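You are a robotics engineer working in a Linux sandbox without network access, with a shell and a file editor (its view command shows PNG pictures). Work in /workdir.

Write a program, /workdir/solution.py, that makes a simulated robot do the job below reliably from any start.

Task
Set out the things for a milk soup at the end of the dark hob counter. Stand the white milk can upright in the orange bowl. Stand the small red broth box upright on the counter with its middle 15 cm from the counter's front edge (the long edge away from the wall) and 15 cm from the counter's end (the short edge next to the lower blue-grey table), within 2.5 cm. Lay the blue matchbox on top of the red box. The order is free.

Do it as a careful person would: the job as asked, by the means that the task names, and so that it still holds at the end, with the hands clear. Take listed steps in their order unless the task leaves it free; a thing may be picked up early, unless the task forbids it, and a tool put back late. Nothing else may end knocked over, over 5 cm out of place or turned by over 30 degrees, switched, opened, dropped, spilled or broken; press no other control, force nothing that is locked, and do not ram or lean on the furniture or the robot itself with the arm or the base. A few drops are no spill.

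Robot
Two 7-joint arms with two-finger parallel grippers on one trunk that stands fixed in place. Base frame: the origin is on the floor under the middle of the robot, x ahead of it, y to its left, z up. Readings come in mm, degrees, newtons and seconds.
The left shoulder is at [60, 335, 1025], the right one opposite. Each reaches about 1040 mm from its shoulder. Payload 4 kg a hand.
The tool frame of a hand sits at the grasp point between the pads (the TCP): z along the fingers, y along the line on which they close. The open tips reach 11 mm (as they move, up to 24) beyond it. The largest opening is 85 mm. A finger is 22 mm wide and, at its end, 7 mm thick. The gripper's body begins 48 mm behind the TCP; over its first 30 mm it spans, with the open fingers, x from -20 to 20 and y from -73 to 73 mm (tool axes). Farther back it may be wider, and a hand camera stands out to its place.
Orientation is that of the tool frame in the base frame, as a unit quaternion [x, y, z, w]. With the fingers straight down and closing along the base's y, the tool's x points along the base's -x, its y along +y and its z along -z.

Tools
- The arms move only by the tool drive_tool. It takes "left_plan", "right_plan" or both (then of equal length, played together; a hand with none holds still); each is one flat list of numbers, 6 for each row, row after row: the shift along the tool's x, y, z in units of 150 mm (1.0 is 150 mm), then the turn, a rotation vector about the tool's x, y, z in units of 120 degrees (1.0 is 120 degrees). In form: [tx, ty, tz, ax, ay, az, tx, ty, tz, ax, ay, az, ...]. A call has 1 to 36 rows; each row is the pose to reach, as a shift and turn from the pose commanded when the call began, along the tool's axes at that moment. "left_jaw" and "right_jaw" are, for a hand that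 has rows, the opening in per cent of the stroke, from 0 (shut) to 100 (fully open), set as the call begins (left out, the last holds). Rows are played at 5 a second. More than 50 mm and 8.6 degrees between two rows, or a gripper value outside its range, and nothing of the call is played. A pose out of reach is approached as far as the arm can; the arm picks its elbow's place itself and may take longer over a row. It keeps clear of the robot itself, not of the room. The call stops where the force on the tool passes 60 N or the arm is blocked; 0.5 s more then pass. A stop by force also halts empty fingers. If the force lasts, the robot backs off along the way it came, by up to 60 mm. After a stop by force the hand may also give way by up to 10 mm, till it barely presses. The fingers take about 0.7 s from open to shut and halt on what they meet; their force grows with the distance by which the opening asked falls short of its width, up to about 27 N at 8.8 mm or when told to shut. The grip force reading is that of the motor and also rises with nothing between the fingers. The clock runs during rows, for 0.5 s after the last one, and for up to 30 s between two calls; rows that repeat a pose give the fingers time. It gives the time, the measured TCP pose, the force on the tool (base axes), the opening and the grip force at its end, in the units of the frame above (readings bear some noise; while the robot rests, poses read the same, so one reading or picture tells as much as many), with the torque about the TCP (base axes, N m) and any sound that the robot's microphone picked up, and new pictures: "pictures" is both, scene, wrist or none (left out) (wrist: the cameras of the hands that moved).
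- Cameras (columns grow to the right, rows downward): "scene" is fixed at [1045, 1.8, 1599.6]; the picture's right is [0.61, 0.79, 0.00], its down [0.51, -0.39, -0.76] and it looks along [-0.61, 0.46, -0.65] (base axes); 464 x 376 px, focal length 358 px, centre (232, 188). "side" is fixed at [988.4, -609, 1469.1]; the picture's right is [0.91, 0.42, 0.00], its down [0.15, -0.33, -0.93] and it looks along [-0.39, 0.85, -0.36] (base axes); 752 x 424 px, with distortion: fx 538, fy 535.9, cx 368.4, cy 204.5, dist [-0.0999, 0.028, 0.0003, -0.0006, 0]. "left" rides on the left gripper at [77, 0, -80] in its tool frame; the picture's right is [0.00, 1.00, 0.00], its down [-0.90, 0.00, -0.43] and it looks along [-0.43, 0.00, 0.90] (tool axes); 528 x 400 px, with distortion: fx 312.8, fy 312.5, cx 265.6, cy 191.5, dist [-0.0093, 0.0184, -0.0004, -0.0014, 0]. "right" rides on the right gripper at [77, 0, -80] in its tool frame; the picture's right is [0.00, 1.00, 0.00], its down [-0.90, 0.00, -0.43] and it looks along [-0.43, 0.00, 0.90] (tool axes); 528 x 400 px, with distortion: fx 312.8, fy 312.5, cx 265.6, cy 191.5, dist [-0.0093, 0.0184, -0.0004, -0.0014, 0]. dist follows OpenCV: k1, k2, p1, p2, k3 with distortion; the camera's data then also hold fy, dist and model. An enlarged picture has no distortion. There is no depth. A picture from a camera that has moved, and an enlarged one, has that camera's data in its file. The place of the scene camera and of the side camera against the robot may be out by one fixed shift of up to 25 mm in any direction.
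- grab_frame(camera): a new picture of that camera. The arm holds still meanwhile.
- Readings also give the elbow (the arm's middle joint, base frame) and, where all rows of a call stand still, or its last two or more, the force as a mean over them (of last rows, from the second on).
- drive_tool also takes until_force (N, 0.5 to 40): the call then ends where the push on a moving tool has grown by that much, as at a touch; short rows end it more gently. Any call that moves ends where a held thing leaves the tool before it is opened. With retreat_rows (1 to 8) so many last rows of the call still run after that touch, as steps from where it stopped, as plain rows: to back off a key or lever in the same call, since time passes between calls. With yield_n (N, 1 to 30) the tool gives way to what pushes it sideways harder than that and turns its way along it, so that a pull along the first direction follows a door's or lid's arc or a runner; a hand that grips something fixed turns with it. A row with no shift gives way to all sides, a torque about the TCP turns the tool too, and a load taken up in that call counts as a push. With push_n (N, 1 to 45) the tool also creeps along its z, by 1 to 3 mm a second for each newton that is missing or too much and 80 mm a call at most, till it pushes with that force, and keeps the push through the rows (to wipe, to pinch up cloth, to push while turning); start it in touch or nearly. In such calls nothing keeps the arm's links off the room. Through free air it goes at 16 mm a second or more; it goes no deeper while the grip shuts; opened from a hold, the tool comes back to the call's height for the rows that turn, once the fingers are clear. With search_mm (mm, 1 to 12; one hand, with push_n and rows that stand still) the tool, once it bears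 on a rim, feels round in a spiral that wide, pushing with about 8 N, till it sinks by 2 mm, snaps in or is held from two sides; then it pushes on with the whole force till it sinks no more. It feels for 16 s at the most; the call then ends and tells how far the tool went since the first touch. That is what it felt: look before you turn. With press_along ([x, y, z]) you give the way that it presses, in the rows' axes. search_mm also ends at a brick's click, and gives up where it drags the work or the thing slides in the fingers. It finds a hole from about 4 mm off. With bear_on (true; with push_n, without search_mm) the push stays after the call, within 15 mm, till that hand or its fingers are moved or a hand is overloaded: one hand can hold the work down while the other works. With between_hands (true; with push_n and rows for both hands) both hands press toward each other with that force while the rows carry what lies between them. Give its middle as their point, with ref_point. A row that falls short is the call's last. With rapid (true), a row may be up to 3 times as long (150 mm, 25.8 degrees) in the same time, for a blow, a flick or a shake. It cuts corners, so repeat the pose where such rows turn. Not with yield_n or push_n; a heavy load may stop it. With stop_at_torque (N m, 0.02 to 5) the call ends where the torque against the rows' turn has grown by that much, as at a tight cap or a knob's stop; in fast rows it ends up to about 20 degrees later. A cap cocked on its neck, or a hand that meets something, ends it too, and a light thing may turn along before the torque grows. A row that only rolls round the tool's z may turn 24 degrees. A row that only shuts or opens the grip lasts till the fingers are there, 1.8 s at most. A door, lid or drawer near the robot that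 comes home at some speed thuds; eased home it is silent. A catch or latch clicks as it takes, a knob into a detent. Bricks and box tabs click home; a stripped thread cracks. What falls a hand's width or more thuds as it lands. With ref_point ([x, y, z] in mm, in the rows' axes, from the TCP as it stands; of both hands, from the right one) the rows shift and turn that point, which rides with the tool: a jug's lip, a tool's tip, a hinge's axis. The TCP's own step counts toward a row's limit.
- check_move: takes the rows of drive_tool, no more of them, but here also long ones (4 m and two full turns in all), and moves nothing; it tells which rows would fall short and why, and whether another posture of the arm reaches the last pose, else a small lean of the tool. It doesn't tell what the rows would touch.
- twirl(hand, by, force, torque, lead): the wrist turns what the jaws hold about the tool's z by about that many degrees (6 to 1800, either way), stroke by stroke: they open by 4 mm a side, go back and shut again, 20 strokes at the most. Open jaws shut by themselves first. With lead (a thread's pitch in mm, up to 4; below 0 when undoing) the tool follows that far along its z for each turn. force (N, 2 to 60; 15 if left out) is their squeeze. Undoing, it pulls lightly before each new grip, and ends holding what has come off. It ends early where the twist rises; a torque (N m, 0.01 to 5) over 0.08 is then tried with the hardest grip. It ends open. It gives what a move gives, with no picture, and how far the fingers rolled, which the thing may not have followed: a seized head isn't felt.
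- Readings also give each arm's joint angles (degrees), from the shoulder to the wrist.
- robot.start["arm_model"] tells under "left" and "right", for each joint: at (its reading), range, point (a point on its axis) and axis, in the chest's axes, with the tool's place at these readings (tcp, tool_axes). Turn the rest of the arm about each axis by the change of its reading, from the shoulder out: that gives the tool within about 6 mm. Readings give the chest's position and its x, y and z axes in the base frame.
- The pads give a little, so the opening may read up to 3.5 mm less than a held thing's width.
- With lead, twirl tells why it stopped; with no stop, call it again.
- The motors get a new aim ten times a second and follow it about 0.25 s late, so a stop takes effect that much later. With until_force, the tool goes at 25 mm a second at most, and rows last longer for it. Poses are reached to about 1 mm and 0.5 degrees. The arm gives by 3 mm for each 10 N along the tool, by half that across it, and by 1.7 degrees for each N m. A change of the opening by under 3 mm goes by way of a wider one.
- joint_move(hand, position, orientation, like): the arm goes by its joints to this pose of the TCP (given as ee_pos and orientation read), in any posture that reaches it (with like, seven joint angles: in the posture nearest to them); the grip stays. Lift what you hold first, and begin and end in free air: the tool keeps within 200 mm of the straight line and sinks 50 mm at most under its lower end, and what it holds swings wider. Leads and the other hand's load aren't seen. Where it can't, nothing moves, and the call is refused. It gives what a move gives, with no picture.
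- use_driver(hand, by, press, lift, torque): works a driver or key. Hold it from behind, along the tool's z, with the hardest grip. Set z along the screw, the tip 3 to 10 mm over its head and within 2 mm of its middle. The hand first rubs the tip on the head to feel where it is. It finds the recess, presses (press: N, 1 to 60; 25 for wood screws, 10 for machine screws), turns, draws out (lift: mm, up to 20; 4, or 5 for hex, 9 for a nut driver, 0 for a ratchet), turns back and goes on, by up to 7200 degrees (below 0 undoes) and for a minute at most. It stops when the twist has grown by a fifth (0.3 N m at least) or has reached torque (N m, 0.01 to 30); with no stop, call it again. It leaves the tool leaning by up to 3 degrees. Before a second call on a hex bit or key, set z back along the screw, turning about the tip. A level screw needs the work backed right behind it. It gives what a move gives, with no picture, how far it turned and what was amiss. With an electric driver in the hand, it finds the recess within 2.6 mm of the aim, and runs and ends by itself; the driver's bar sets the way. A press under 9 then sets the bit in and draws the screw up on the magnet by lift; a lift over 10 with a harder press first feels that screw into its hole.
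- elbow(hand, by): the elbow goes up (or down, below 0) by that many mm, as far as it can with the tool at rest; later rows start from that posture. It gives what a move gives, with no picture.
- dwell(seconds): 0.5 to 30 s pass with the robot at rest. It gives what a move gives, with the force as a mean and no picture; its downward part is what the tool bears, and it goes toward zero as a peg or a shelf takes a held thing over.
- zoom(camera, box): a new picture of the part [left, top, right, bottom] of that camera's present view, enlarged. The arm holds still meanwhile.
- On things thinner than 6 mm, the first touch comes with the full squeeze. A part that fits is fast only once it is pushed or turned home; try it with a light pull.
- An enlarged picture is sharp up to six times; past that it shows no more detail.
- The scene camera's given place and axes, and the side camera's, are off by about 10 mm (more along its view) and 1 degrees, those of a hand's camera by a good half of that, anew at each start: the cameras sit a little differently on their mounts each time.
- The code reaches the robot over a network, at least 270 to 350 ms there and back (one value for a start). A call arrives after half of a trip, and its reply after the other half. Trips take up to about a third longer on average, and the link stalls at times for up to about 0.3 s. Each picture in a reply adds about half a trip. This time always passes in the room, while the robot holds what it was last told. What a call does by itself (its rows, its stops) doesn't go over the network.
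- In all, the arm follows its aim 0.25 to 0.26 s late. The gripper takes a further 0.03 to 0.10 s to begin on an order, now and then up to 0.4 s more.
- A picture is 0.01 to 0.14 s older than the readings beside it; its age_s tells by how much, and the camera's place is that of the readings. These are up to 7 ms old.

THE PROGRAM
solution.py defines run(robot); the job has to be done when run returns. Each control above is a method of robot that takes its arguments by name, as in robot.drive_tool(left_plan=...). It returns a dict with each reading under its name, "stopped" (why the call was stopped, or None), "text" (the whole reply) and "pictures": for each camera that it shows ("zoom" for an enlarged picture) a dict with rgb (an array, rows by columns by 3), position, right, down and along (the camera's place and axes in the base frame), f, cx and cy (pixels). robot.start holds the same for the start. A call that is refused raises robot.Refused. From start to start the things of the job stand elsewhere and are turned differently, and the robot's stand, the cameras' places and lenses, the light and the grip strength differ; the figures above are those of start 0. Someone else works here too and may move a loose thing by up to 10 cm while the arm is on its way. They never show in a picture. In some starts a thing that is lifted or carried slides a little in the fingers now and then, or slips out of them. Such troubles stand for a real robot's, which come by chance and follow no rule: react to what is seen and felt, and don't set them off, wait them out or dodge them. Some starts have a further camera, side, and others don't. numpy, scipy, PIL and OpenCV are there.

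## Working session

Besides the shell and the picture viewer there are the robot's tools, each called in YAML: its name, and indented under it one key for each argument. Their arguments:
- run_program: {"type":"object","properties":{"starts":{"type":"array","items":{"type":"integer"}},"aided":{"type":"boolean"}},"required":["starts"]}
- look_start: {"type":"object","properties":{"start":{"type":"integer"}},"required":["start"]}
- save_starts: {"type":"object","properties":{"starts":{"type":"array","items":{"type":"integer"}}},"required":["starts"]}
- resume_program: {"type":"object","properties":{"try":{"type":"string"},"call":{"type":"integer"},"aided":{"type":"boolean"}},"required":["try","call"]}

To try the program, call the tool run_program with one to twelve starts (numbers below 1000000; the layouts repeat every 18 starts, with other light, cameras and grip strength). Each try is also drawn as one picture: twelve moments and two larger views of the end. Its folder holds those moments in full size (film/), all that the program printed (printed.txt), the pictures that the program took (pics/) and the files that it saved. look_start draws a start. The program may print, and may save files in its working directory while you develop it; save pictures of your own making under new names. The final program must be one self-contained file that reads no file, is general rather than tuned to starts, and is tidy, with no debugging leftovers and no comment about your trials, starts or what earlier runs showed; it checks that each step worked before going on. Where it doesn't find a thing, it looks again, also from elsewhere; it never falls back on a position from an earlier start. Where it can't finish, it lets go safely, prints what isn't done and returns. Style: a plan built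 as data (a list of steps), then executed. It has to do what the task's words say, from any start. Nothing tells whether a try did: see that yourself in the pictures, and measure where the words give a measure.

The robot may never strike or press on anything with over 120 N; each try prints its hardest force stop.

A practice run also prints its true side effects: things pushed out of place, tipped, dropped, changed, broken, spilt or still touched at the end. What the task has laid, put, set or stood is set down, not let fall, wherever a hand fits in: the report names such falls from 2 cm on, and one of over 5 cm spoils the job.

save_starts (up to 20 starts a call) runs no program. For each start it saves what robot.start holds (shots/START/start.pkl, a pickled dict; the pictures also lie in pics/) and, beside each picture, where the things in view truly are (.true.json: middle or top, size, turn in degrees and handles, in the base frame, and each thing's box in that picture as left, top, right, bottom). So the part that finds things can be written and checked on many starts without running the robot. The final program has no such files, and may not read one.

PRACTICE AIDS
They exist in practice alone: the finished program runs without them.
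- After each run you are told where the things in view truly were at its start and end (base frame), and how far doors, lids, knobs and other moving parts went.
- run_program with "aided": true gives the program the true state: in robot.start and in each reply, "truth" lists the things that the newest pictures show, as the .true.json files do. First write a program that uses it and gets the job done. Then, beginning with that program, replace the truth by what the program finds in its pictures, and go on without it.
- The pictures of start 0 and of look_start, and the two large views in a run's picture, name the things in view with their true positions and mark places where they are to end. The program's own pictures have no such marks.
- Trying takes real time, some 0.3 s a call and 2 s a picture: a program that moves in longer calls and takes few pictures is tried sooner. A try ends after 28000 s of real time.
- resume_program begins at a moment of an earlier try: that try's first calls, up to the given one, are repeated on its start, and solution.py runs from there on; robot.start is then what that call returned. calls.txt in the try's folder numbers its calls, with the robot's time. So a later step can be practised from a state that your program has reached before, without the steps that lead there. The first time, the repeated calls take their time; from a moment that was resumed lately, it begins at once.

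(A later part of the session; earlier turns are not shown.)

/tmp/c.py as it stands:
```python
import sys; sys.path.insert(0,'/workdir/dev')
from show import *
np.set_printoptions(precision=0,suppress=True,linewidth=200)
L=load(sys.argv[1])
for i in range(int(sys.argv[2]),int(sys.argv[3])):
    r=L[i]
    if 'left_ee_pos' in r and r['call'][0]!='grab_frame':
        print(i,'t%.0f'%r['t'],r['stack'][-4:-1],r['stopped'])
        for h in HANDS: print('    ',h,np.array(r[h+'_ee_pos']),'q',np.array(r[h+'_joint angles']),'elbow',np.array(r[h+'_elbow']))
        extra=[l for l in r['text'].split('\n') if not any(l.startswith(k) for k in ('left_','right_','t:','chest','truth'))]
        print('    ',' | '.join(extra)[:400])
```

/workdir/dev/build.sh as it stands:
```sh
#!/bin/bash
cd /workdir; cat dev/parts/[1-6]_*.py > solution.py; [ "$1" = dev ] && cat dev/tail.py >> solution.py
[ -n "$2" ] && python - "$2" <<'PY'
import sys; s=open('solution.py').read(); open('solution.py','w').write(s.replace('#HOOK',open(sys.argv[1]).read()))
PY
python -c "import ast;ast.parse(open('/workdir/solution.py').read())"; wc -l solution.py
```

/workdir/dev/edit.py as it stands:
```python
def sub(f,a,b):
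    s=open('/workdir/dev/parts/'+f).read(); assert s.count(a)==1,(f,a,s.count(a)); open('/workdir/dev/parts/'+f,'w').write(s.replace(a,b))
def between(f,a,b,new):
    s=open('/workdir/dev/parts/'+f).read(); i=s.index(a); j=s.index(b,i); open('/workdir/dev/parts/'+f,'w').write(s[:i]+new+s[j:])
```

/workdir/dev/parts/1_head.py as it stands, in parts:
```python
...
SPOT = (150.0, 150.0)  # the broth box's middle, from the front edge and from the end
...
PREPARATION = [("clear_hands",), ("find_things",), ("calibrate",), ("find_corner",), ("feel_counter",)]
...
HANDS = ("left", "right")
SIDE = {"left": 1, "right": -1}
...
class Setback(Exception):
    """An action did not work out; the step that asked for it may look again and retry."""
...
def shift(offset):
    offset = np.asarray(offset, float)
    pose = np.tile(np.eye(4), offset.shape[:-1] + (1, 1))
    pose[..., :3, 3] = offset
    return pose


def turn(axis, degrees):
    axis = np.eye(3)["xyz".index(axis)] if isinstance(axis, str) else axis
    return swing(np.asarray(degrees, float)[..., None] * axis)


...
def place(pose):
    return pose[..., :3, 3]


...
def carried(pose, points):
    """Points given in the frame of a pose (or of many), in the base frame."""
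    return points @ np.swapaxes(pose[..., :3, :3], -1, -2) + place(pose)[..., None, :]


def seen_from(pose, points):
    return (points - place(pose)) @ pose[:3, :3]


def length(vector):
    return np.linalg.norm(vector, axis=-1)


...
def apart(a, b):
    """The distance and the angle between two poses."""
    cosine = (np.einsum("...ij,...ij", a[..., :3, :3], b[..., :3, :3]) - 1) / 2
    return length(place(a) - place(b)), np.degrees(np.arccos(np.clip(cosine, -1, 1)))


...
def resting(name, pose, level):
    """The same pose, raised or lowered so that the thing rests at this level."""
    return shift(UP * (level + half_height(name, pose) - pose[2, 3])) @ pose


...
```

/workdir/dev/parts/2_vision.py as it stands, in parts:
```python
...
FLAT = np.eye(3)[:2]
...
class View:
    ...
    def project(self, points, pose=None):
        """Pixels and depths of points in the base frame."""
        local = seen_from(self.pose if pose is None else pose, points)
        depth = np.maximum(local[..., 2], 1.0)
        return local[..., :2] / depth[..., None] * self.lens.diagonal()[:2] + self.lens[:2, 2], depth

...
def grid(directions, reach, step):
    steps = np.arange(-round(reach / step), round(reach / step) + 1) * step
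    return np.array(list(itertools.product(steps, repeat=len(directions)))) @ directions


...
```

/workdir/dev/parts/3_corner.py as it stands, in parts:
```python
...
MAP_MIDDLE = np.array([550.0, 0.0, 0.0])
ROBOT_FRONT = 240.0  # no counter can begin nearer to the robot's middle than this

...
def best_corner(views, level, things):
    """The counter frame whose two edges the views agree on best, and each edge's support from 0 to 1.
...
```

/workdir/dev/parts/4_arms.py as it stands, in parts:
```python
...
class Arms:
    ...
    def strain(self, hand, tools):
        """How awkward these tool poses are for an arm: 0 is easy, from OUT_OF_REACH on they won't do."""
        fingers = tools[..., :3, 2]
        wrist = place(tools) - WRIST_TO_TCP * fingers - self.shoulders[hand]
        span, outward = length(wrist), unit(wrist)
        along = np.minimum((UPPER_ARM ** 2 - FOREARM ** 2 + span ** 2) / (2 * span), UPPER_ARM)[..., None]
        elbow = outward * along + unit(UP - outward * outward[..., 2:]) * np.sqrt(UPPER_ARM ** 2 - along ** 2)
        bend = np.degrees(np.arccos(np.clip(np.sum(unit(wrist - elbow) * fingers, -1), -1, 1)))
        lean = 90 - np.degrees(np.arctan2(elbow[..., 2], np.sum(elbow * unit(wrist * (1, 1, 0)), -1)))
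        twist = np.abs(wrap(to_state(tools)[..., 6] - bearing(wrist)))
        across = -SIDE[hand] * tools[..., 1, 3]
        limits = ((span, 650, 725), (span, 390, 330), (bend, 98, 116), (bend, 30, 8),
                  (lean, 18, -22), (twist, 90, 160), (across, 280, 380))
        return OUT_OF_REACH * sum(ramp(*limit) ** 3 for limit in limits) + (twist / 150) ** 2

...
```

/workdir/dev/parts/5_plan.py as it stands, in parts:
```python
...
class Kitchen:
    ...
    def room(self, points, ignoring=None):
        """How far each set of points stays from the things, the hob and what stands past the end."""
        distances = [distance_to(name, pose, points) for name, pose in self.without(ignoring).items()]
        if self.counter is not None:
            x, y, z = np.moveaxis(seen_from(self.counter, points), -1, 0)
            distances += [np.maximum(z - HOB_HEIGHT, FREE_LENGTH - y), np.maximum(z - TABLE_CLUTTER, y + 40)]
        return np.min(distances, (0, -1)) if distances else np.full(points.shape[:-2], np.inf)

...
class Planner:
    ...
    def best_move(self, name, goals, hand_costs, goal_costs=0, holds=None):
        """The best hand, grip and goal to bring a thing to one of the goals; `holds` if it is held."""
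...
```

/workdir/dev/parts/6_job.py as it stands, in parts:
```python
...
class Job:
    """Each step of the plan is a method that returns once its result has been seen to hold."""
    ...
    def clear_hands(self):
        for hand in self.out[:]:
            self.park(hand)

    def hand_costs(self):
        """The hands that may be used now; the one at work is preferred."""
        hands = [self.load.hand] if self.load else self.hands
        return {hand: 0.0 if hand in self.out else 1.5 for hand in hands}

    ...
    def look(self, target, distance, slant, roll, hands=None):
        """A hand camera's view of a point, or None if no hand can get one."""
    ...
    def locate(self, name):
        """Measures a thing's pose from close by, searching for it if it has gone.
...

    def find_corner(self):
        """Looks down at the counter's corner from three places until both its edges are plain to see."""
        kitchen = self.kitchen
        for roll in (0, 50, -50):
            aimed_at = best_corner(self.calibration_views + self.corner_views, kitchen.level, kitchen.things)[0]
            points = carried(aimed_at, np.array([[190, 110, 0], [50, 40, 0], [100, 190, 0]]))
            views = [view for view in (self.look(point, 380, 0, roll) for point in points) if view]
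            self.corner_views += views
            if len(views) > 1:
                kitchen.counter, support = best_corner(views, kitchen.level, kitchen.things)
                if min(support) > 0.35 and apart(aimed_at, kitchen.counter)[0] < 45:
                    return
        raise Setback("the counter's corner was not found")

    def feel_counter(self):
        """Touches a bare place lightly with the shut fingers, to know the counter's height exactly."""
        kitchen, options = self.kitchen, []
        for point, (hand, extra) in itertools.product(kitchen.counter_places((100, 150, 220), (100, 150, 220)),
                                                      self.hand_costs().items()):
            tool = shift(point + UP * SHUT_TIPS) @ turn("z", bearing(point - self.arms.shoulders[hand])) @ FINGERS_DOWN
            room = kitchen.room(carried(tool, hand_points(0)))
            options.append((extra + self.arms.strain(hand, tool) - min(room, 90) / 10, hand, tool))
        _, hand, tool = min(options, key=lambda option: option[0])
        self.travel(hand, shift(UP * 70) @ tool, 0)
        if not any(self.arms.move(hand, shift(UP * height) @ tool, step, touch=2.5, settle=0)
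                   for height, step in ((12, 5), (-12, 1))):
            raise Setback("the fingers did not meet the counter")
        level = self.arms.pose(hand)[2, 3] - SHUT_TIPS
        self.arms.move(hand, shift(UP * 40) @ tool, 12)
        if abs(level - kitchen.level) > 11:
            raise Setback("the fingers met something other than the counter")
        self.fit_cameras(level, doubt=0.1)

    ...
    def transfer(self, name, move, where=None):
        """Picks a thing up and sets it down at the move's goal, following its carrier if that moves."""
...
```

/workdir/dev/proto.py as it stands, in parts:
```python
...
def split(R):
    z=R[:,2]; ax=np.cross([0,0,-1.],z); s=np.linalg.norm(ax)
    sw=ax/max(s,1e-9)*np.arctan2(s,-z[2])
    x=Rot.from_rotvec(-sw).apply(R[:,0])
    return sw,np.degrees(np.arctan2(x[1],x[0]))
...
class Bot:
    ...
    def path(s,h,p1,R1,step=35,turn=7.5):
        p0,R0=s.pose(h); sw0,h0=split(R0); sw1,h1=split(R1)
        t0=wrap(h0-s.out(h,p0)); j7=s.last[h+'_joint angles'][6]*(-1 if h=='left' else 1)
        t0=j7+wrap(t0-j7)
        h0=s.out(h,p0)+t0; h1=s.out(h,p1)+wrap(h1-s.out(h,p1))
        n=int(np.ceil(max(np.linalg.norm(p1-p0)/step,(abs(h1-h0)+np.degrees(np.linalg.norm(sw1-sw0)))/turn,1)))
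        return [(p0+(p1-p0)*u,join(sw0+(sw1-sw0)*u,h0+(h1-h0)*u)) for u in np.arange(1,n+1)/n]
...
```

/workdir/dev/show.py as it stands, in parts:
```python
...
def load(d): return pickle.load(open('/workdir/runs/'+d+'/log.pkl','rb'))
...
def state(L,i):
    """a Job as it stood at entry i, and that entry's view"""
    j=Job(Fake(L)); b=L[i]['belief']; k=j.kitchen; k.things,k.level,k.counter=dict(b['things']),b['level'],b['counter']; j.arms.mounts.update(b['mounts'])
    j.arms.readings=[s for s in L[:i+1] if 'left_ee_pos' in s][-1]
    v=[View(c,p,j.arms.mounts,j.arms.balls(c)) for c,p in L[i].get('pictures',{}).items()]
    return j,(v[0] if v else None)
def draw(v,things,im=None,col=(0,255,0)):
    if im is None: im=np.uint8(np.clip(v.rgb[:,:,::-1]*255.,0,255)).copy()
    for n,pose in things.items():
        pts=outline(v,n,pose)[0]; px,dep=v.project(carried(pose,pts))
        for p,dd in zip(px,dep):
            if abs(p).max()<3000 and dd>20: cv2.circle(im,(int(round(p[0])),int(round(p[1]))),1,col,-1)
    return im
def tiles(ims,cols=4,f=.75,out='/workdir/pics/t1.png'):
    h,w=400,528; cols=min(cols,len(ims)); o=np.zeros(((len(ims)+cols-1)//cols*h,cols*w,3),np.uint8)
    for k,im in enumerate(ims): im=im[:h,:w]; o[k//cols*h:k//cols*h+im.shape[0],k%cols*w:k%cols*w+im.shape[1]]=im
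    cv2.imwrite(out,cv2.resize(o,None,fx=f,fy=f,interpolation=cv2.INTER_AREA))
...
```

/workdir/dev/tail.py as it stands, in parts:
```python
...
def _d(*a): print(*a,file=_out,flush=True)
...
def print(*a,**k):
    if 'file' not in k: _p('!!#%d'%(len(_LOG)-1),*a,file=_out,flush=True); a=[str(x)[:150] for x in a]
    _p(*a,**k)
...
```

```bash
cd /workdir && for d in 009_start1 010_start11 010_start4 010_start12; do echo $d; grep corner runs/$d/out.txt | grep -v find_things; done; python /tmp/c.py 010_start11 20 24; python /tmp/c.py 010_start12 34 38; python /tmp/c.py 010_start17 20 24;  python /tmp/c.py 010_start17 33 37; grep -h joint_move runs/010_start12/calls.txt | cut -c1-200; python /tmp/c.py 010_start12 0 6
```

```text
009_start1
   corner [ 317.5 -235.5  900. ] support 0.84 0.12
   corner [ 611.5 -247.5  897.4] support 0.08 0.75
   corner [ 443.5 -250.5  897.4] support 0.23 0.65
   corner [ 584.5 -247.5  897.4] support 0.05 0.72
   corner [ 329.5 -250.5  897.4] support 0.45 0.57
   corner [ 329.5 -250.5  897.4] support 0.91 0.62
   corner [ 332.5 -250.5  897.4] support 0.84 0.47
#65 t200 find_corner (9, 'corner err [ 2.5 -0.5 -2.6] 0.0') cpu15.1
010_start11
   corner [ 296.5 -322.5  900. ] support 0.83 0.26
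   corner [ 332.5 -298.5  900. ] support 0.91 0.57
   corner [ 332.5 -319.5  900. ] support 0.81 0.35
   corner [ 332.5 -298.5  900. ] support 0.89 0.47
   corner [ 332.5 -298.5  900. ] support 0.82 0.51
#55 t194 find_corner (6, 'corner err [2.5 1.5 0. ] 0.0') cpu11.2
010_start4
   corner [ 280.9 -296.9  900. ] support 0.64 0.07
   corner [329.5  -4.5 901.2] support 0.90 0.05
   corner [332.5 -79.5 901.2] support 0.88 0.13
   corner [ 332.5 -196.5  901.2] support 0.88 0.71
   corner [ 332.5 -202.5  901.2] support 0.89 0.77
#58 t198 find_corner (6, 'corner err [ 2.5 -2.5  1.2] 0.0') cpu11.0
010_start12
   corner [ 261.9 -260.9  900. ] support 0.23 0.31
   corner [ 332.5 -199.5  901.2] support 0.92 0.55
   corner [ 336.  -200.3  901.2] support 0.84 0.65
#47 t160 find_corner (3, 'corner err [ 6.  -0.3  1.2] 1.0') cpu5.4
20 t74 ['calibrate', 'look', 'travel'] None
     left [ 502.   -6. 1100.] q [ 43.  33.  -3.  53.  15.  92. -82.] elbow [ 229.  177. 1380.]
     right [ 414. -584. 1161.] q [-38.  17.  -2.  65.   1.  98.   0.] elbow [ 154. -412. 1427.]
     left joints allow a turn about the tool's z of: [280.0, -100.0]
22 t78 ['calibrate', 'look', 'travel'] None
     left [ 240.    2. 1094.] q [  79.    8.  -19.  106.   46.   80. -117.] elbow [  75.  278. 1443.]
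     right [ 414. -584. 1161.] q [-38.  17.  -2.  65.   1.  98.   0.] elbow [ 154. -412. 1427.]
     left hand out of reach, approached as far as the arm can: row 12 (row 12: the arm would meet the robot's body; short by 11.0 mm and 2.0 degrees) | left joints allow a turn about the tool's z of: [310.0, -60.0]
34 t117 ['calibrate', 'look', 'travel'] None
     left [ 555.  110. 1099.] q [ 25.  31. -12.  57.  20.  92. -86.] elbow [ 257.  241. 1386.]
     right [ 411. -580. 1158.] q [-27.  17.  13.  66.  -4.  98.   4.] elbow [ 164. -391. 1429.]
     left joints allow a turn about the tool's z of: [280.0, -100.0]
36 t122 ['calibrate', 'look', 'travel'] None
     left [ 229.   92. 1095.] q [  63.    5.  -38.  112.   43.   91. -130.] elbow [  83.  303. 1442.]
     right [ 411. -580. 1158.] q [-27.  17.  13.  66.  -4.  98.   4.] elbow [ 164. -391. 1429.]
     left hand out of reach, approached as far as the arm can: row 13 (row 13: the arm would meet the robot's body; short by 16.0 mm and 2.0 degrees) | left joints allow a turn about the tool's z of: [330.0, -40.0]
20 t75 ['calibrate', 'look', 'travel'] None
     left [ 414.  581. 1162.] q [-24.  17.  16.  66.  -5.  98.   5.] elbow [ 171.  387. 1426.]
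     right [ 550.    1. 1093.] q [  1.  40. -57.  59.  22.  79.  64.] elbow [ 327. -333. 1354.]
     right joints allow a turn about the tool's z of: [260.0, -130.0]
22 t82 ['calibrate', 'look', 'travel'] None
     left [ 414.  581. 1162.] q [-24.  17.  16.  66.  -5.  98.   5.] elbow [ 171.  387. 1426.]
     right [ 235.   25. 1093.] q [  53.   11.  -50.  107.   53.   80. -104.] elbow [ 108. -278. 1438.]
     right hand out of reach, approached as far as the arm can: row 21 (row 21: the arm would meet the robot's body; short by 6.0 mm and 2.0 degrees) | right joints allow a turn about the tool's z of: [70.0, -300.0]
33 t116 ['calibrate', 'look', 'travel'] None
     left [ 516.   41. 1099.] q [ 34.  31. -13.  58.  20.  91. -86.] elbow [ 240.  216. 1388.]
     right [ 413. -582. 1158.] q [-53.  19. -26.  65.   8.  98.  -6.] elbow [ 137. -441. 1419.]
     left joints allow a turn about the tool's z of: [280.0, -100.0]
35 t121 ['calibrate', 'look', 'travel'] None
     left [ 232.   34. 1093.] q [  67.    6.  -33.  109.   45.   84. -122.] elbow [  84.  294. 1443.]
     right [ 413. -582. 1158.] q [-53.  19. -26.  65.   8.  98.  -6.] elbow [ 137. -441. 1419.]
     left hand out of reach, approached as far as the arm can: row 12 (row 12: the arm would meet the robot's body; short by 12.0 mm and 2.0 degrees) | left joints allow a turn about the tool's z of: [320.0, -50.0]
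5 19.8 s joint_move
61 207.1 s joint_move
0 t0 ['_run_module_as_main', '_run_code', '<module>'] None
     left [ 413.  202. 1148.] q [-18.  13. -49.  78.  10.  94. 150.] elbow [ 146.  364. 1437.]
     right [ 359. -113. 1148.] q [ 33.   8.  -3.  80.   0.  93. 144.] elbow [ 112. -302. 1441.]
     
1 t4 ['attempt', 'clear_hands', 'park'] None
     left [ 413.  405. 1153.] q [-32.   8. -23.  79.   3.  94.  75.] elbow [ 101.  362. 1443.]
     right [ 359. -113. 1148.] q [ 33.   8.  -3.  80.   0.  93. 144.] elbow [ 112. -302. 1441.]
     left joints allow a turn about the tool's z of: [100.0, -250.0]
2 t8 ['attempt', 'clear_hands', 'park'] None
     left [ 413.  582. 1159.] q [-38.  17.  -4.  66.   1.  98.  -0.] elbow [ 152.  410. 1428.]
     right [ 359. -113. 1148.] q [ 33.   8.  -3.  80.   0.  93. 144.] elbow [ 112. -302. 1441.]
     left joints allow a turn about the tool's z of: [190.0, -180.0]
3 t13 ['attempt', 'clear_hands', 'park'] None
     left [ 413.  581. 1159.] q [-38.  17.  -4.  66.   1.  98.  -0.] elbow [ 152.  410. 1428.]
     right [ 389. -364. 1153.] q [11.  2. 18. 85. -1. 93. 72.] elbow [  75. -334. 1446.]
     right joints allow a turn about the tool's z of: [240.0, -100.0]
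4 t17 ['attempt', 'clear_hands', 'park'] None
     left [ 413.  581. 1159.] q [-38.  17.  -4.  66.   1.  98.  -0.] elbow [ 152.  410. 1428.]
     right [ 412. -582. 1160.] q [ -8.  19.  43.  66. -13.  99.  13.] elbow [ 201. -357. 1420.]
     right joints allow a turn about the tool's z of: [210.0, -170.0]
5 t20 ['attempt', 'clear_hands', 'park'] None
     left [ 413.  581. 1159.] q [-38.  17.  -4.  66.   1.  98.  -0.] elbow [ 152.  410. 1428.]
     right [ 412. -582. 1159.] q [-34.  17.   3.  66.  -1.  98.   2.] elbow [ 157. -404. 1429.]
     
```

```bash
cd /workdir && python dev/show.py 009_start1:48-65 010_start12:42-47
```

```text
(no output)
```

View /workdir/pics/t1.png

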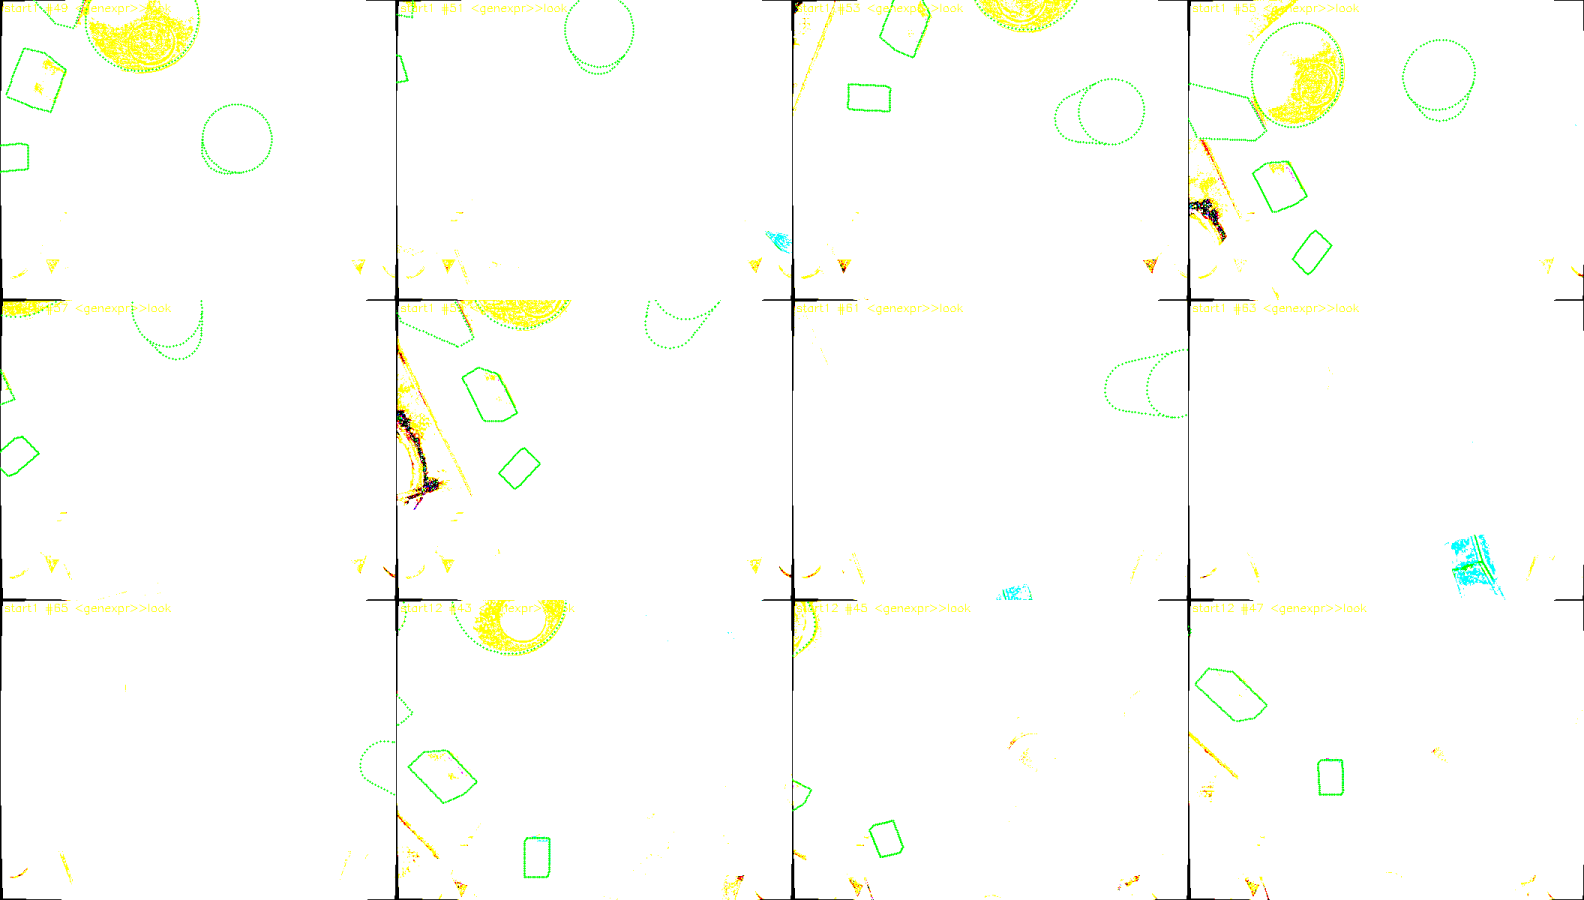

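```bash
cd /workdir && sed -i 's/np.uint8(np.clip(v.rgb\[:,:,::-1\]\*255.,0,255)).copy()/v.rgb[:,:,::-1].copy()/' dev/show.py && cat > /tmp/e.py <<'E'
import sys; sys.path.insert(0,'/workdir/dev')
from show import *
L=load(sys.argv[1]); ims=[]
top=[t for t in L[0]['truth'] if 'end top' in t['name']][0]
C=shift(top['top'])@turn('z',top['yaw']+180)@shift((-290,-230,0))
for i,r in enumerate(L):
    if r.get('pictures') and '<genexpr>' in r['stack'][-4:] and i:
        j,v=state(L,i); im=np.uint8(255*(v.rgb[:,:,::-1]/255.)**.7)
        for pts,col in (([[x,0,0] for x in range(0,460,20)]+[[0,y,0] for y in range(0,460,20)],(0,255,0)),([[x,-20,0] for x in range(0,460,20)],(0,0,255))):
            for p in v.project(carried(C,np.array(pts,float)))[0]: cv2.circle(im,(int(p[0]),int(p[1])),1,col,-1)
        ims.append(im)
tiles(ims,3,1)
E
python /tmp/e.py 010_start11
```

```text
(no output)
```

View /workdir/pics/t1.png

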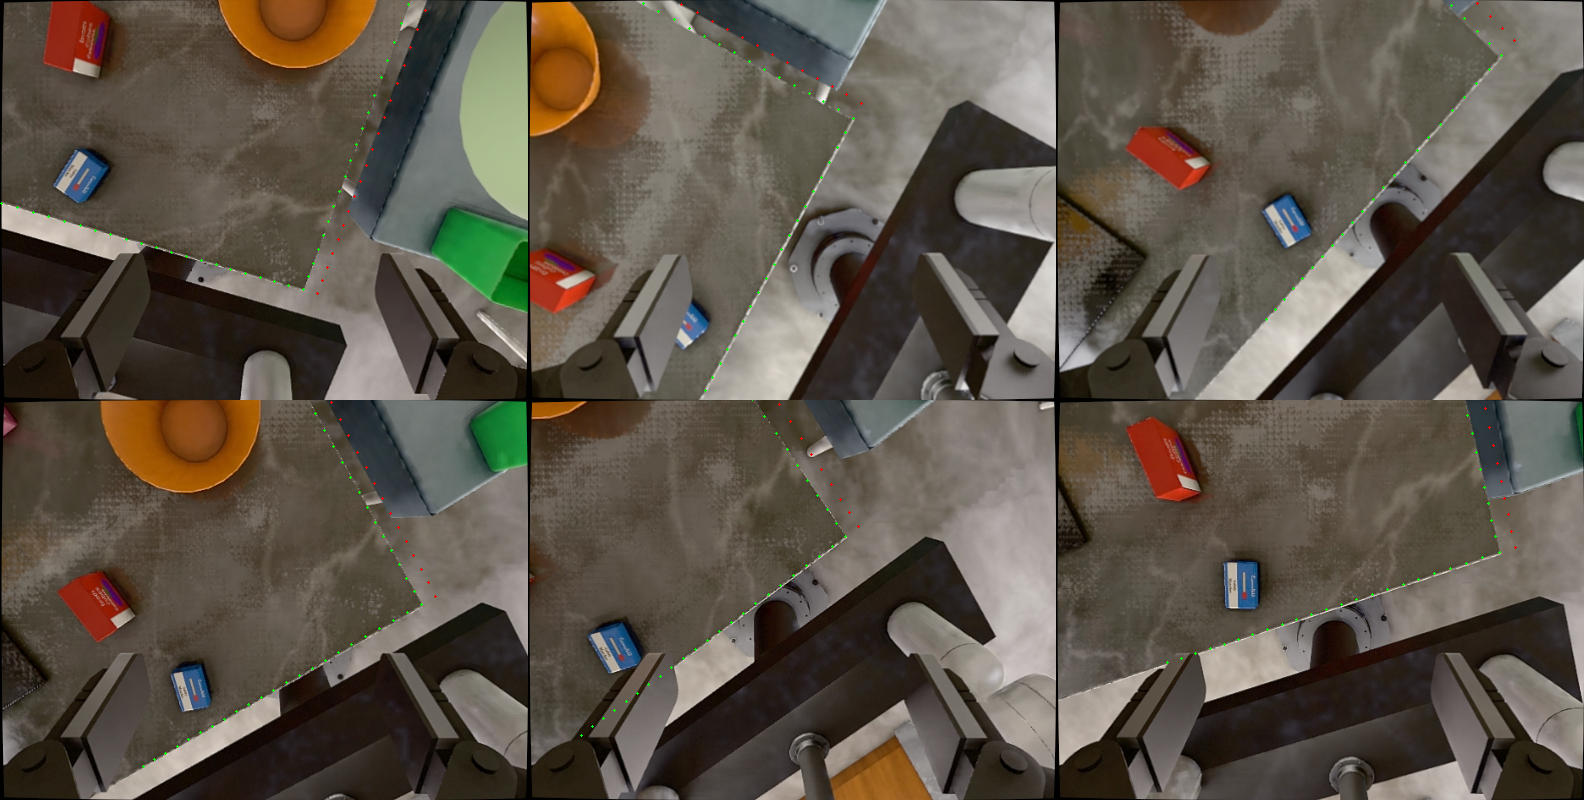

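```bash
cd /workdir && cat > dev/test_corner2.py <<'E'
import sys; sys.path.insert(0,'/workdir/dev')
from show import *
np.set_printoptions(precision=1,suppress=True,linewidth=200)
for d in sorted(glob.glob('runs/'+sys.argv[1]+'_*')):
    L=load(d[5:])
    top=[t for t in L[0]['truth'] if 'end top' in t['name']][0]
    C=shift(top['top'])@turn('z',top['yaw']+180)@shift((-290,-230,0))
    I=[i for i,r in enumerate(L) if i and r.get('pictures') and 'find_corner' in r['stack']]
    K=[i for i,r in enumerate(L) if i and r.get('pictures') and 'calibrate' in r['stack'] and r['call'][1].get('camera') in HANDS]
    j,_=state(L,I[0]); k=j.kitchen
    def V(idx):
        out=[]
        for i in idx:
            _,v=state(L,i); v.mounts=j.arms.mounts; out.append(v)
        return out
    def E(idx):
        c,s=best_corner(V(idx),k.level,k.things); e=np.linalg.inv(C)@c
        return '%6.1f %6.1f (%.2f %.2f)'%(*(place(e@shift((150,150,0)))[:2]-150),*s)
    print(d[5:].ljust(12),'calib',E(K),'| last3',E(I[-3:]),'| all',E(K+I),flush=True)
E
(python dev/test_corner2.py '00[89]' > /tmp/c1.txt &  python dev/test_corner2.py 010 > /tmp/c2.txt; wait); cat /tmp/c1.txt /tmp/c2.txt
```

```text
008_start0   calib  191.8    1.1 (0.03 0.78) | last3    3.8   -4.7 (0.85 0.42) | all    2.8    2.0 (0.77 0.61)
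008_start13  calib    2.5    2.5 (0.88 0.59) | last3    2.5    2.5 (0.87 0.44) | all    2.5    2.5 (0.88 0.57)
008_start2   calib    3.5    3.5 (0.89 0.54) | last3    3.5    0.5 (0.86 0.67) | all    3.5    0.5 (0.87 0.59)
008_start8   calib    0.5   -0.5 (0.95 0.71) | last3    0.5   -0.5 (0.86 0.54) | all    0.5   -0.5 (0.91 0.65)
009_start1   calib  257.5    2.5 (0.06 0.77) | last3    2.5   -0.5 (0.84 0.47) | all   -0.5   -0.5 (0.82 0.56)
009_start3   calib    5.5    1.5 (0.85 0.55) | last3    2.5    1.5 (0.83 0.45) | all    2.5    1.5 (0.86 0.50)
009_start4   calib    2.5    0.5 (0.93 0.80) | last3    2.5   -2.5 (0.85 0.63) | all    2.5    0.5 (0.88 0.69)
009_start5   calib    3.5    2.5 (0.90 0.78) | last3    0.5    2.5 (0.89 0.45) | all    3.5    2.5 (0.89 0.61)
009_start6   calib    0.5    2.5 (0.84 0.74) | last3    0.5    2.5 (0.89 0.47) | all    0.5    2.5 (0.87 0.61)
009_start7   calib    3.5    2.5 (0.89 0.54) | last3    3.5    2.5 (0.80 0.47) | all    3.5    2.5 (0.87 0.55)
009_start9   calib    3.5   -0.5 (0.90 0.54) | last3    0.5    2.5 (0.89 0.43) | all    0.5   -0.5 (0.90 0.49)
010_start10  calib    0.5    3.5 (0.88 0.50) | last3    0.5    0.5 (0.83 0.72) | all    0.5    3.5 (0.86 0.54)
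010_start11  calib    2.5    1.5 (0.91 0.57) | last3    2.5    1.5 (0.82 0.51) | all    2.5    1.5 (0.88 0.48)
010_start12  calib    2.5    0.5 (0.92 0.55) | last3    3.3    2.3 (0.84 0.65) | all    2.5    0.5 (0.89 0.60)
010_start14  calib   -0.5    0.5 (0.90 0.70) | last3    2.5    0.5 (0.88 0.51) | all   -0.5    0.5 (0.88 0.65)
010_start15  calib    2.5    1.5 (0.92 0.52) | last3    2.5    1.5 (0.86 0.48) | all    2.5    1.5 (0.89 0.52)
010_start16  calib    2.5    0.5 (0.90 0.73) | last3    2.5    0.5 (0.88 0.70) | all    2.5    0.5 (0.89 0.73)
010_start17  calib    2.5    1.5 (0.93 0.71) | last3    2.5   -1.5 (0.87 0.42) | all    2.5    1.5 (0.91 0.59)
010_start4   calib    2.5    0.5 (0.91 0.75) | last3    2.5   -2.5 (0.89 0.77) | all    2.5    0.5 (0.89 0.72)
```

```bash
cd /workdir && python - <<'E'
import sys; sys.path.insert(0,'/workdir/dev')
from edit import *
between('6_job.py','    def find_corner(self):','    def feel_counter(self):','''    def find_corner(self):
        """Looks down at the counter's corner until fresh views show it where the earlier ones did."""
        kitchen, spot = self.kitchen, shift((*SPOT, 0))
        for roll, inward in ((0, 0), (50, 50), (-50, 25)):
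            earlier = self.calibration_views + self.corner_views
            expected, support = best_corner(earlier, kitchen.level, kitchen.things)
            aim = expected if min(support) > GOOD_SUPPORT or self.corner_views else kitchen.counter
            points = carried(aim, np.array([[190, 110, 0], [50, 40, 0], [110, 210, 0]]) + (0, inward, 0))
            fresh = [view for view in (self.look(point, 380, 0, roll) for point in points) if view]
            self.corner_views += fresh
            if len(fresh) > 1:
                found, support = best_corner(fresh, kitchen.level, kitchen.things)
                if min(support) > GOOD_SUPPORT and apart(expected @ spot, found @ spot)[0] < 10:
                    kitchen.counter, _ = best_corner(earlier + fresh, kitchen.level, kitchen.things)
                    return
        raise Setback("the counter's corner was not found")

''')
sub('3_corner.py','ROBOT_FRONT =','GOOD_SUPPORT = 0.3\nROBOT_FRONT =')
sub('4_arms.py','''        across = -SIDE[hand] * tools[..., 1, 3]
''','''        across, from_trunk = -SIDE[hand] * tools[..., 1, 3], length(tools[..., :2, 3])
''')
sub('4_arms.py','(across, 280, 380))','(across, 280, 380), (from_trunk, 350, 270))')
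E
python dev/test_looks.py | cut -c1-130
cat > dev/hook_topple.py <<'E'
import os as _os
_S=int(_os.getcwd().split('start')[-1]); _MODE=_S//1000
def _mess(self):
    k,p=self.kitchen,self.planner
    name,rest={1:('broth',turn('x',90)),2:('broth',turn('x',-90)),3:('broth',turn('y',90)),4:('match',turn('x',90)),5:('can',turn('y',90)),6:('broth',turn('y',-90))}[_MODE]
    self.locate(name); old=k.things[name]
    pts=[place(old)+d for d in grid(FLAT,80,40) if k.room((place(old)+d)[None],name)>70 and seen_from(k.counter,place(old)+d)[0]>70]
    rs=np.random.RandomState(_S); rs.shuffle(pts)
    goals=np.array([resting(name,shift(q)@turn('z',h)@rest,k.level) for q in pts[:4] for h in range(0,360,30)])
    m=p.best_move(name,goals,self.hand_costs(),rs.rand(len(goals))*4)
    if not m: _d('no mess possible'); return
    self.transfer(name,m); self.set_by_hand.clear(); k.things[name]=old; self.clear_hands(); _d('---- messed',name)
Job.mess=_mess; PREPARATION.append(('mess',))
E
dev/build.sh dev dev/hook_topple.py
```

```text
 0  3/ 15  1/  6  0/ 27  4/  7  0/ 15  2/ 32 |  6/ 38 41/ 60 36/ 44  3/ 35 17/ 46  8/ 39 | l 1/  6 l 1/  5 r 1/ 22
 1  5/ 35   --    3/ 32  3/ 20  1/ 32  4/ 36 |  4/ 29   --    4/ 38  1/  9  2/ 37  4/ 36 | r 0/  8 l 1/ 12 l 0/ 14
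 2  4/ 26   --    1/ 30  3/ 12  0/ 24  3/ 29 |  3/ 22   --    3/ 31  3/ 22  1/ 36  2/ 32 | r 0/ 18 l 1/ 26 l 0/ 15
 3  4/ 30   --    2/ 32  3/ 14  0/ 27  4/ 36 |  3/ 24   --    3/ 32  3/ 19  1/ 38  1/ 31 | r 1/  6 l 1/ 19 l 0/ 20
 4  3/ 20   --    0/ 22  6/  5  1/  7  2/ 29 |  3/ 23   --    3/ 32  2/  5  2/ 37  2/ 33 | r 0/ 11 l 0/ 22 l 0/  9
 5  2/ 17   --    2/ 31  4/  8  0/ 16  0/ 24 |  2/ 25   --    4/ 36  3/ 24  2/ 33  1/ 32 | r 0/ 15 l 1/ 16 l 0/ 20
 6  4/ 23   --    1/ 32  3/ 12  0/ 24  3/ 35 |  3/ 29   --    3/ 34  3/ 23  1/ 37  2/ 32 | r 0/ 15 l 1/ 16 l 0/ 19
 7  4/ 24   --    1/ 35  3/ 12  0/ 24  3/ 33 |  3/ 17   --    2/ 31  3/ 17  0/ 34  2/ 26 | r 0/ 15 l 1/ 16 l 0/ 20
 8  3/ 26   --    2/ 36  3/  9  0/ 18  2/ 29 |  3/ 19   --    3/ 34  3/ 17  0/ 35  2/ 28 | r 0/ 15 l 1/ 16 l 0/ 19
 9  4/ 25   --    0/ 28  4/  7  0/ 14  3/ 38 |  3/ 20   --    2/ 34  3/ 21  1/ 34  2/ 29 | r 0/ 15 l 1/ 16 l 0/ 19
10  4/ 22   --    3/ 36  3/ 13  0/ 26  3/ 34 |  3/ 25   --    4/ 39  2/  7  2/ 34  2/ 35 | r 0/ 18 l 1/ 26 l 0/ 14
11  4/ 20   --    0/ 34  3/  9  0/ 18  3/ 31 |  2/ 24   --    1/ 32  3/ 10  0/ 20  0/ 31 | r 1/  6 l 1/ 19 l 0/ 20
12  4/ 26  0/  7  0/ 31  5/  5  1/  8  3/ 29 |  3/ 18  0/ 25  3/ 31  3/ 18  0/ 36  2/ 27 | r 0/ 11 l 0/ 22 l 0/  9
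13  3/ 22   --    1/ 30  3/ 13  0/ 26  2/ 32 |  2/ 24   --    2/ 34  3/ 17  0/ 34  1/ 31 | r 0/  8 l 1/ 13 l 0/ 14
14  3/ 19   --    0/ 31  4/  7  0/ 13  2/ 29 |  2/ 20   --    3/ 34  3/ 20  1/ 33  1/ 27 | r 0/ 11 l 0/ 21 l 0/  9
15  3/ 21   --    2/ 31  3/ 13  0/ 27  2/ 31 |  2/ 25   --    3/ 34  3/ 19  1/ 37  1/ 32 | r 1/  6 l 1/ 19 l 0/ 20
16  3/ 15   --    0/ 27  4/  8  0/ 15  1/ 31 |  3/ 24   --    2/ 37  3/ 22  1/ 36  1/ 31 | r 0/ 11 l 0/ 22 l 0/  9
17  3/ 16   --    0/ 32  4/  7  0/ 15  2/ 26 |  2/ 25   --    2/ 31  3/ 11  0/ 23  1/ 32 | r 1/  6 l 1/ 18 l 0/ 20
1401 solution.py
```

run_program:
  starts: [1001,1008,2003,2012,3005,6006,4007,5009]
  aided: true

```text
start 1001: the program ran to its end; ended at 568 s after 186 calls; force stops 0; side effects: none; picture: runs/011_start1001/film.png
truly, at the start (base frame, mm): evaporated milk can middle [861.0, -127.0, 950.0], turned -3.0 degrees; melamine bowl middle [652.0, -178.0, 931.0], turned -66.0 degrees; broth cube box middle [548.0, 28.0, 925.0], turned -180.0 degrees; hob counter end top top [620.0, -70.0, 900.0], turned -180.0 degrees; safety match box middle [397.0, 8.0, 908.0], turned 159.0 degrees; far hob right knob middle [570.0, 492.0, 917.0], turned to 0.0 degrees (shut 0.0, open 160.0); agar powder box middle [800.0, 2.0, 950.0], turned -180.0 degrees
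truly, at the end (base frame, mm): evaporated milk can middle [652.0, -177.0, 954.0], turned 13.0 degrees; melamine bowl middle [652.0, -178.0, 931.0], turned -66.0 degrees; broth cube box middle [483.0, -153.0, 925.0], turned 0.0 degrees; hob counter end top top [620.0, -70.0, 900.0], turned -180.0 degrees; safety match box middle [483.0, -152.0, 958.0], turned -180.0 degrees; far hob left knob middle [570.0, 588.0, 917.0], turned to 0.0 degrees (shut 0.0, open 160.0); far hob right knob middle [570.0, 492.0, 917.0], turned to 0.0 degrees (shut 0.0, open 160.0); utensil caddy middle [430.0, -670.0, 790.0], turned -180.0 degrees
truly, parts that move: far hob right knob turns from 0 (shut) to 160 (open) degrees: 0 at the start, 0 to 0 on the way, 0 at the end; far hob left knob turns from 0 (shut) to 160 (open) degrees: 0 at the start, 0 to 0 on the way, 0 at the end
Setback in put can bowl: the white milk can has moved
Setback in put match broth: the right hand was stopped: stopped in row 13 (right hand): the held thing left the tool; the commanded pose is now the me
Done: the can stands in the bowl, the broth box on its spot and the matchbox lies on top.

start 1008: the program ran to its end; ended at 541 s after 174 calls; force stops 0; side effects: none; picture: runs/011_start1008/film.png
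truly, at the start (base frame, mm): evaporated milk can middle [864.0, 567.0, 950.0], turned -55.0 degrees; melamine bowl middle [710.0, 434.0, 931.0], turned -79.0 degrees; broth cube box middle [539.0, 569.0, 925.0], turned -135.0 degrees; hob counter end top top [523.0, 424.0, 900.0], turned -135.0 degrees; safety match box middle [462.0, 525.0, 908.0], turned -85.0 degrees
truly, at the end (base frame, mm): evaporated milk can middle [708.0, 434.0, 954.0], turned -114.0 degrees; melamine bowl middle [709.0, 434.0, 931.0], turned -79.0 degrees; broth cube box middle [479.0, 269.0, 925.0], turned 14.0 degrees; hob counter end top top [523.0, 424.0, 900.0], turned -135.0 degrees; safety match box middle [480.0, 270.0, 958.0], turned -166.0 degrees; agar powder box middle [645.0, 716.0, 950.0], turned -135.0 degrees; wok turner middle [681.0, 747.0, 1492.0], turned -45.0 degrees
truly, parts that move: far hob right knob turns from 0 (shut) to 160 (open) degrees: 0 at the start, 0 to 0 on the way, 0 at the end
Done: the can stands in the bowl, the broth box on its spot and the matchbox lies on top.

start 2003: the program ran to its end; ended at 497 s after 154 calls; force stops 0; side effects: none; picture: runs/011_start2003/film.png
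truly, at the start (base frame, mm): evaporated milk can middle [916.0, -47.0, 950.0], turned 112.0 degrees; melamine bowl middle [547.0, 46.0, 931.0], turned 102.0 degrees; broth cube box middle [678.0, 165.0, 925.0], turned 180.0 degrees; hob counter end top top [670.0, -20.0, 900.0], turned 180.0 degrees; safety match box middle [480.0, 165.0, 908.0], turned 180.0 degrees
truly, at the end (base frame, mm): evaporated milk can middle [547.0, 46.0, 954.0], turned 127.0 degrees; melamine bowl middle [547.0, 46.0, 931.0], turned 102.0 degrees; broth cube box middle [530.0, -98.0, 925.0], turned -135.0 degrees; hob counter end top top [670.0, -20.0, 900.0], turned 180.0 degrees; safety match box middle [529.0, -99.0, 958.0], turned 45.0 degrees; far hob right knob middle [620.0, 541.0, 917.0], turned to 0.0 degrees (shut 0.0, open 160.0); far hob left knob middle [620.0, 638.0, 917.0], turned to 0.0 degrees (shut 0.0, open 160.0); utensil caddy middle [480.0, -620.0, 790.0], turned 180.0 degrees
truly, parts that move: far hob right knob turns from 0 (shut) to 160 (open) degrees: 0 at the start, 0 to 0 on the way, 0 at the end; far hob left knob turns from 0 (shut) to 160 (open) degrees: 0 at the start, 0 to 0 on the way, 0 at the end
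Done: the can stands in the bowl, the broth box on its spot and the matchbox lies on top.

start 2012: the program ran to its end; ended at 466 s after 152 calls; force stops 0; side effects: none; picture: runs/011_start2012/film.png
truly, at the start (base frame, mm): evaporated milk can middle [865.0, -31.0, 950.0], turned -102.0 degrees; melamine bowl middle [625.0, -54.0, 931.0], turned -113.0 degrees; broth cube box middle [598.0, 174.0, 925.0], turned 180.0 degrees; hob counter end top top [620.0, 30.0, 900.0], turned 180.0 degrees; safety match box middle [444.0, 146.0, 908.0], turned -143.0 degrees
truly, at the end (base frame, mm): evaporated milk can middle [626.0, -56.0, 954.0], turned -117.0 degrees; melamine bowl middle [626.0, -55.0, 931.0], turned -113.0 degrees; broth cube box middle [487.0, -49.0, 925.0], turned -45.0 degrees; hob counter end top top [620.0, 30.0, 900.0], turned 180.0 degrees; safety match box middle [486.0, -51.0, 958.0], turned 134.0 degrees; far hob right knob middle [570.0, 591.0, 917.0], turned to 0.0 degrees (shut 0.0, open 160.0); far hob left knob middle [570.0, 688.0, 917.0], turned to 0.0 degrees (shut 0.0, open 160.0); utensil caddy middle [430.0, -570.0, 790.0], turned 180.0 degrees; mesh food cover middle [740.0, -630.0, 868.0], turned 180.0 degrees
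truly, parts that move: far hob right knob turns from 0 (shut) to 160 (open) degrees: 0 at the start, 0 to 0 on the way, 0 at the end; far hob left knob turns from 0 (shut) to 160 (open) degrees: 0 at the start, 0 to 0 on the way, 0 at the end
Setback in mess: the red broth box has moved
Done: the can stands in the bowl, the broth box on its spot and the matchbox lies on top.

start 3005: the program ran to its end; ended at 513 s after 165 calls; force stops 0; side effects: none; picture: runs/011_start3005/film.png
truly, at the start (base frame, mm): evaporated milk can middle [819.0, -119.0, 950.0], turned -15.0 degrees; melamine bowl middle [608.0, -45.0, 931.0], turned -81.0 degrees; broth cube box middle [560.0, 72.0, 925.0], turned 180.0 degrees; hob counter end top top [620.0, -70.0, 900.0], turned 180.0 degrees; safety match box middle [392.0, 45.0, 908.0], turned -17.0 degrees
truly, at the end (base frame, mm): evaporated milk can middle [609.0, -43.0, 954.0], turned -1.0 degrees; melamine bowl middle [609.0, -44.0, 931.0], turned -81.0 degrees; broth cube box middle [485.0, -148.0, 925.0], turned 150.0 degrees; hob counter end top top [620.0, -70.0, 900.0], turned 180.0 degrees; safety match box middle [485.0, -149.0, 958.0], turned -31.0 degrees; far hob left knob middle [570.0, 588.0, 917.0], turned to 0.0 degrees (shut 0.0, open 160.0); far hob right knob middle [570.0, 491.0, 917.0], turned to 0.0 degrees (shut 0.0, open 160.0); utensil caddy middle [430.0, -670.0, 790.0], turned 180.0 degrees
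truly, parts that move: far hob right knob turns from 0 (shut) to 160 (open) degrees: 0 at the start, 0 to 0 on the way, 0 at the end; far hob left knob turns from 0 (shut) to 160 (open) degrees: 0 at the start, 0 to 0 on the way, 0 at the end
Done: the can stands in the bowl, the broth box on its spot and the matchbox lies on top.

start 6006: the program ran to its end; ended at 446 s after 144 calls; force stops 0; side effects: none; picture: runs/011_start6006/film.png
truly, at the start (base frame, mm): evaporated milk can middle [851.0, 63.0, 950.0], turned 57.0 degrees; melamine bowl middle [694.0, -94.0, 931.0], turned -8.0 degrees; broth cube box middle [591.0, 153.0, 925.0], turned 180.0 degrees; hob counter end top top [620.0, 30.0, 900.0], turned 180.0 degrees; safety match box middle [403.0, 146.0, 908.0], turned 137.0 degrees
truly, at the end (base frame, mm): evaporated milk can middle [695.0, -94.0, 954.0], turned 70.0 degrees; melamine bowl middle [694.0, -94.0, 931.0], turned -8.0 degrees; broth cube box middle [482.0, -50.0, 925.0], turned 135.0 degrees; hob counter end top top [620.0, 30.0, 900.0], turned 180.0 degrees; safety match box middle [483.0, -49.0, 958.0], turned -45.0 degrees; far hob right knob middle [570.0, 591.0, 917.0], turned to 0.0 degrees (shut 0.0, open 160.0); far hob left knob middle [570.0, 688.0, 917.0], turned to 0.0 degrees (shut 0.0, open 160.0); utensil caddy middle [430.0, -570.0, 790.0], turned 180.0 degrees
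truly, parts that move: far hob right knob turns from 0 (shut) to 160 (open) degrees: 0 at the start, 0 to 0 on the way, 0 at the end; far hob left knob turns from 0 (shut) to 160 (open) degrees: 0 at the start, 0 to 0 on the way, 0 at the end
Setback in put can bowl: the white milk can has moved
Done: the can stands in the bowl, the broth box on its spot and the matchbox lies on top.

start 4007: the program ran to its end; ended at 483 s after 155 calls; force stops 0; side effects: matches tipped; picture: runs/011_start4007/film.png
truly, at the start (base frame, mm): evaporated milk can middle [861.0, -127.0, 950.0], turned -3.0 degrees; melamine bowl middle [652.0, -178.0, 931.0], turned -66.0 degrees; broth cube box middle [548.0, 28.0, 925.0], turned 180.0 degrees; hob counter end top top [620.0, -70.0, 900.0], turned 180.0 degrees; safety match box middle [397.0, 8.0, 908.0], turned 159.0 degrees
truly, at the end (base frame, mm): evaporated milk can middle [653.0, -178.0, 954.0], turned -19.0 degrees; melamine bowl middle [652.0, -178.0, 931.0], turned -66.0 degrees; broth cube box middle [480.0, -149.0, 925.0], turned -150.0 degrees; hob counter end top top [620.0, -70.0, 900.0], turned 180.0 degrees; safety match box middle [480.0, -149.0, 958.0], turned -151.0 degrees; far hob left knob middle [570.0, 588.0, 917.0], turned to 0.0 degrees (shut 0.0, open 160.0); far hob right knob middle [570.0, 491.0, 917.0], turned to 0.0 degrees (shut 0.0, open 160.0); utensil caddy middle [430.0, -670.0, 790.0], turned 180.0 degrees
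truly, parts that move: far hob right knob turns from 0 (shut) to 160 (open) degrees: 0 at the start, 0 to 0 on the way, 0 at the end; far hob left knob turns from 0 (shut) to 160 (open) degrees: 0 at the start, 0 to 0 on the way, 0 at the end
Done: the can stands in the bowl, the broth box on its spot and the matchbox lies on top.

start 5009: the program ran to its end; ended at 468 s after 154 calls; force stops 0; side effects: none; picture: runs/011_start5009/film.png
truly, at the start (base frame, mm): evaporated milk can middle [916.0, -47.0, 950.0], turned 112.0 degrees; melamine bowl middle [547.0, 46.0, 931.0], turned 102.0 degrees; broth cube box middle [678.0, 165.0, 925.0], turned 180.0 degrees; hob counter end top top [670.0, -20.0, 900.0], turned 180.0 degrees; safety match box middle [480.0, 165.0, 908.0], turned 180.0 degrees
truly, at the end (base frame, mm): evaporated milk can middle [548.0, 45.0, 954.0], turned 173.0 degrees; melamine bowl middle [547.0, 45.0, 931.0], turned 102.0 degrees; broth cube box middle [533.0, -97.0, 925.0], turned 120.0 degrees; hob counter end top top [670.0, -20.0, 900.0], turned 180.0 degrees; safety match box middle [533.0, -98.0, 958.0], turned 121.0 degrees; utensil caddy middle [480.0, -620.0, 790.0], turned 180.0 degrees
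truly, parts that move: far hob right knob turns from 0 (shut) to 160 (open) degrees: 0 at the start, 0 to 0 on the way, 0 at the end; far hob left knob turns from 0 (shut) to 160 (open) degrees: 0 at the start, 0 to 0 on the way, 0 at the end
Done: the can stands in the bowl, the broth box on its spot and the matchbox lies on top.
```

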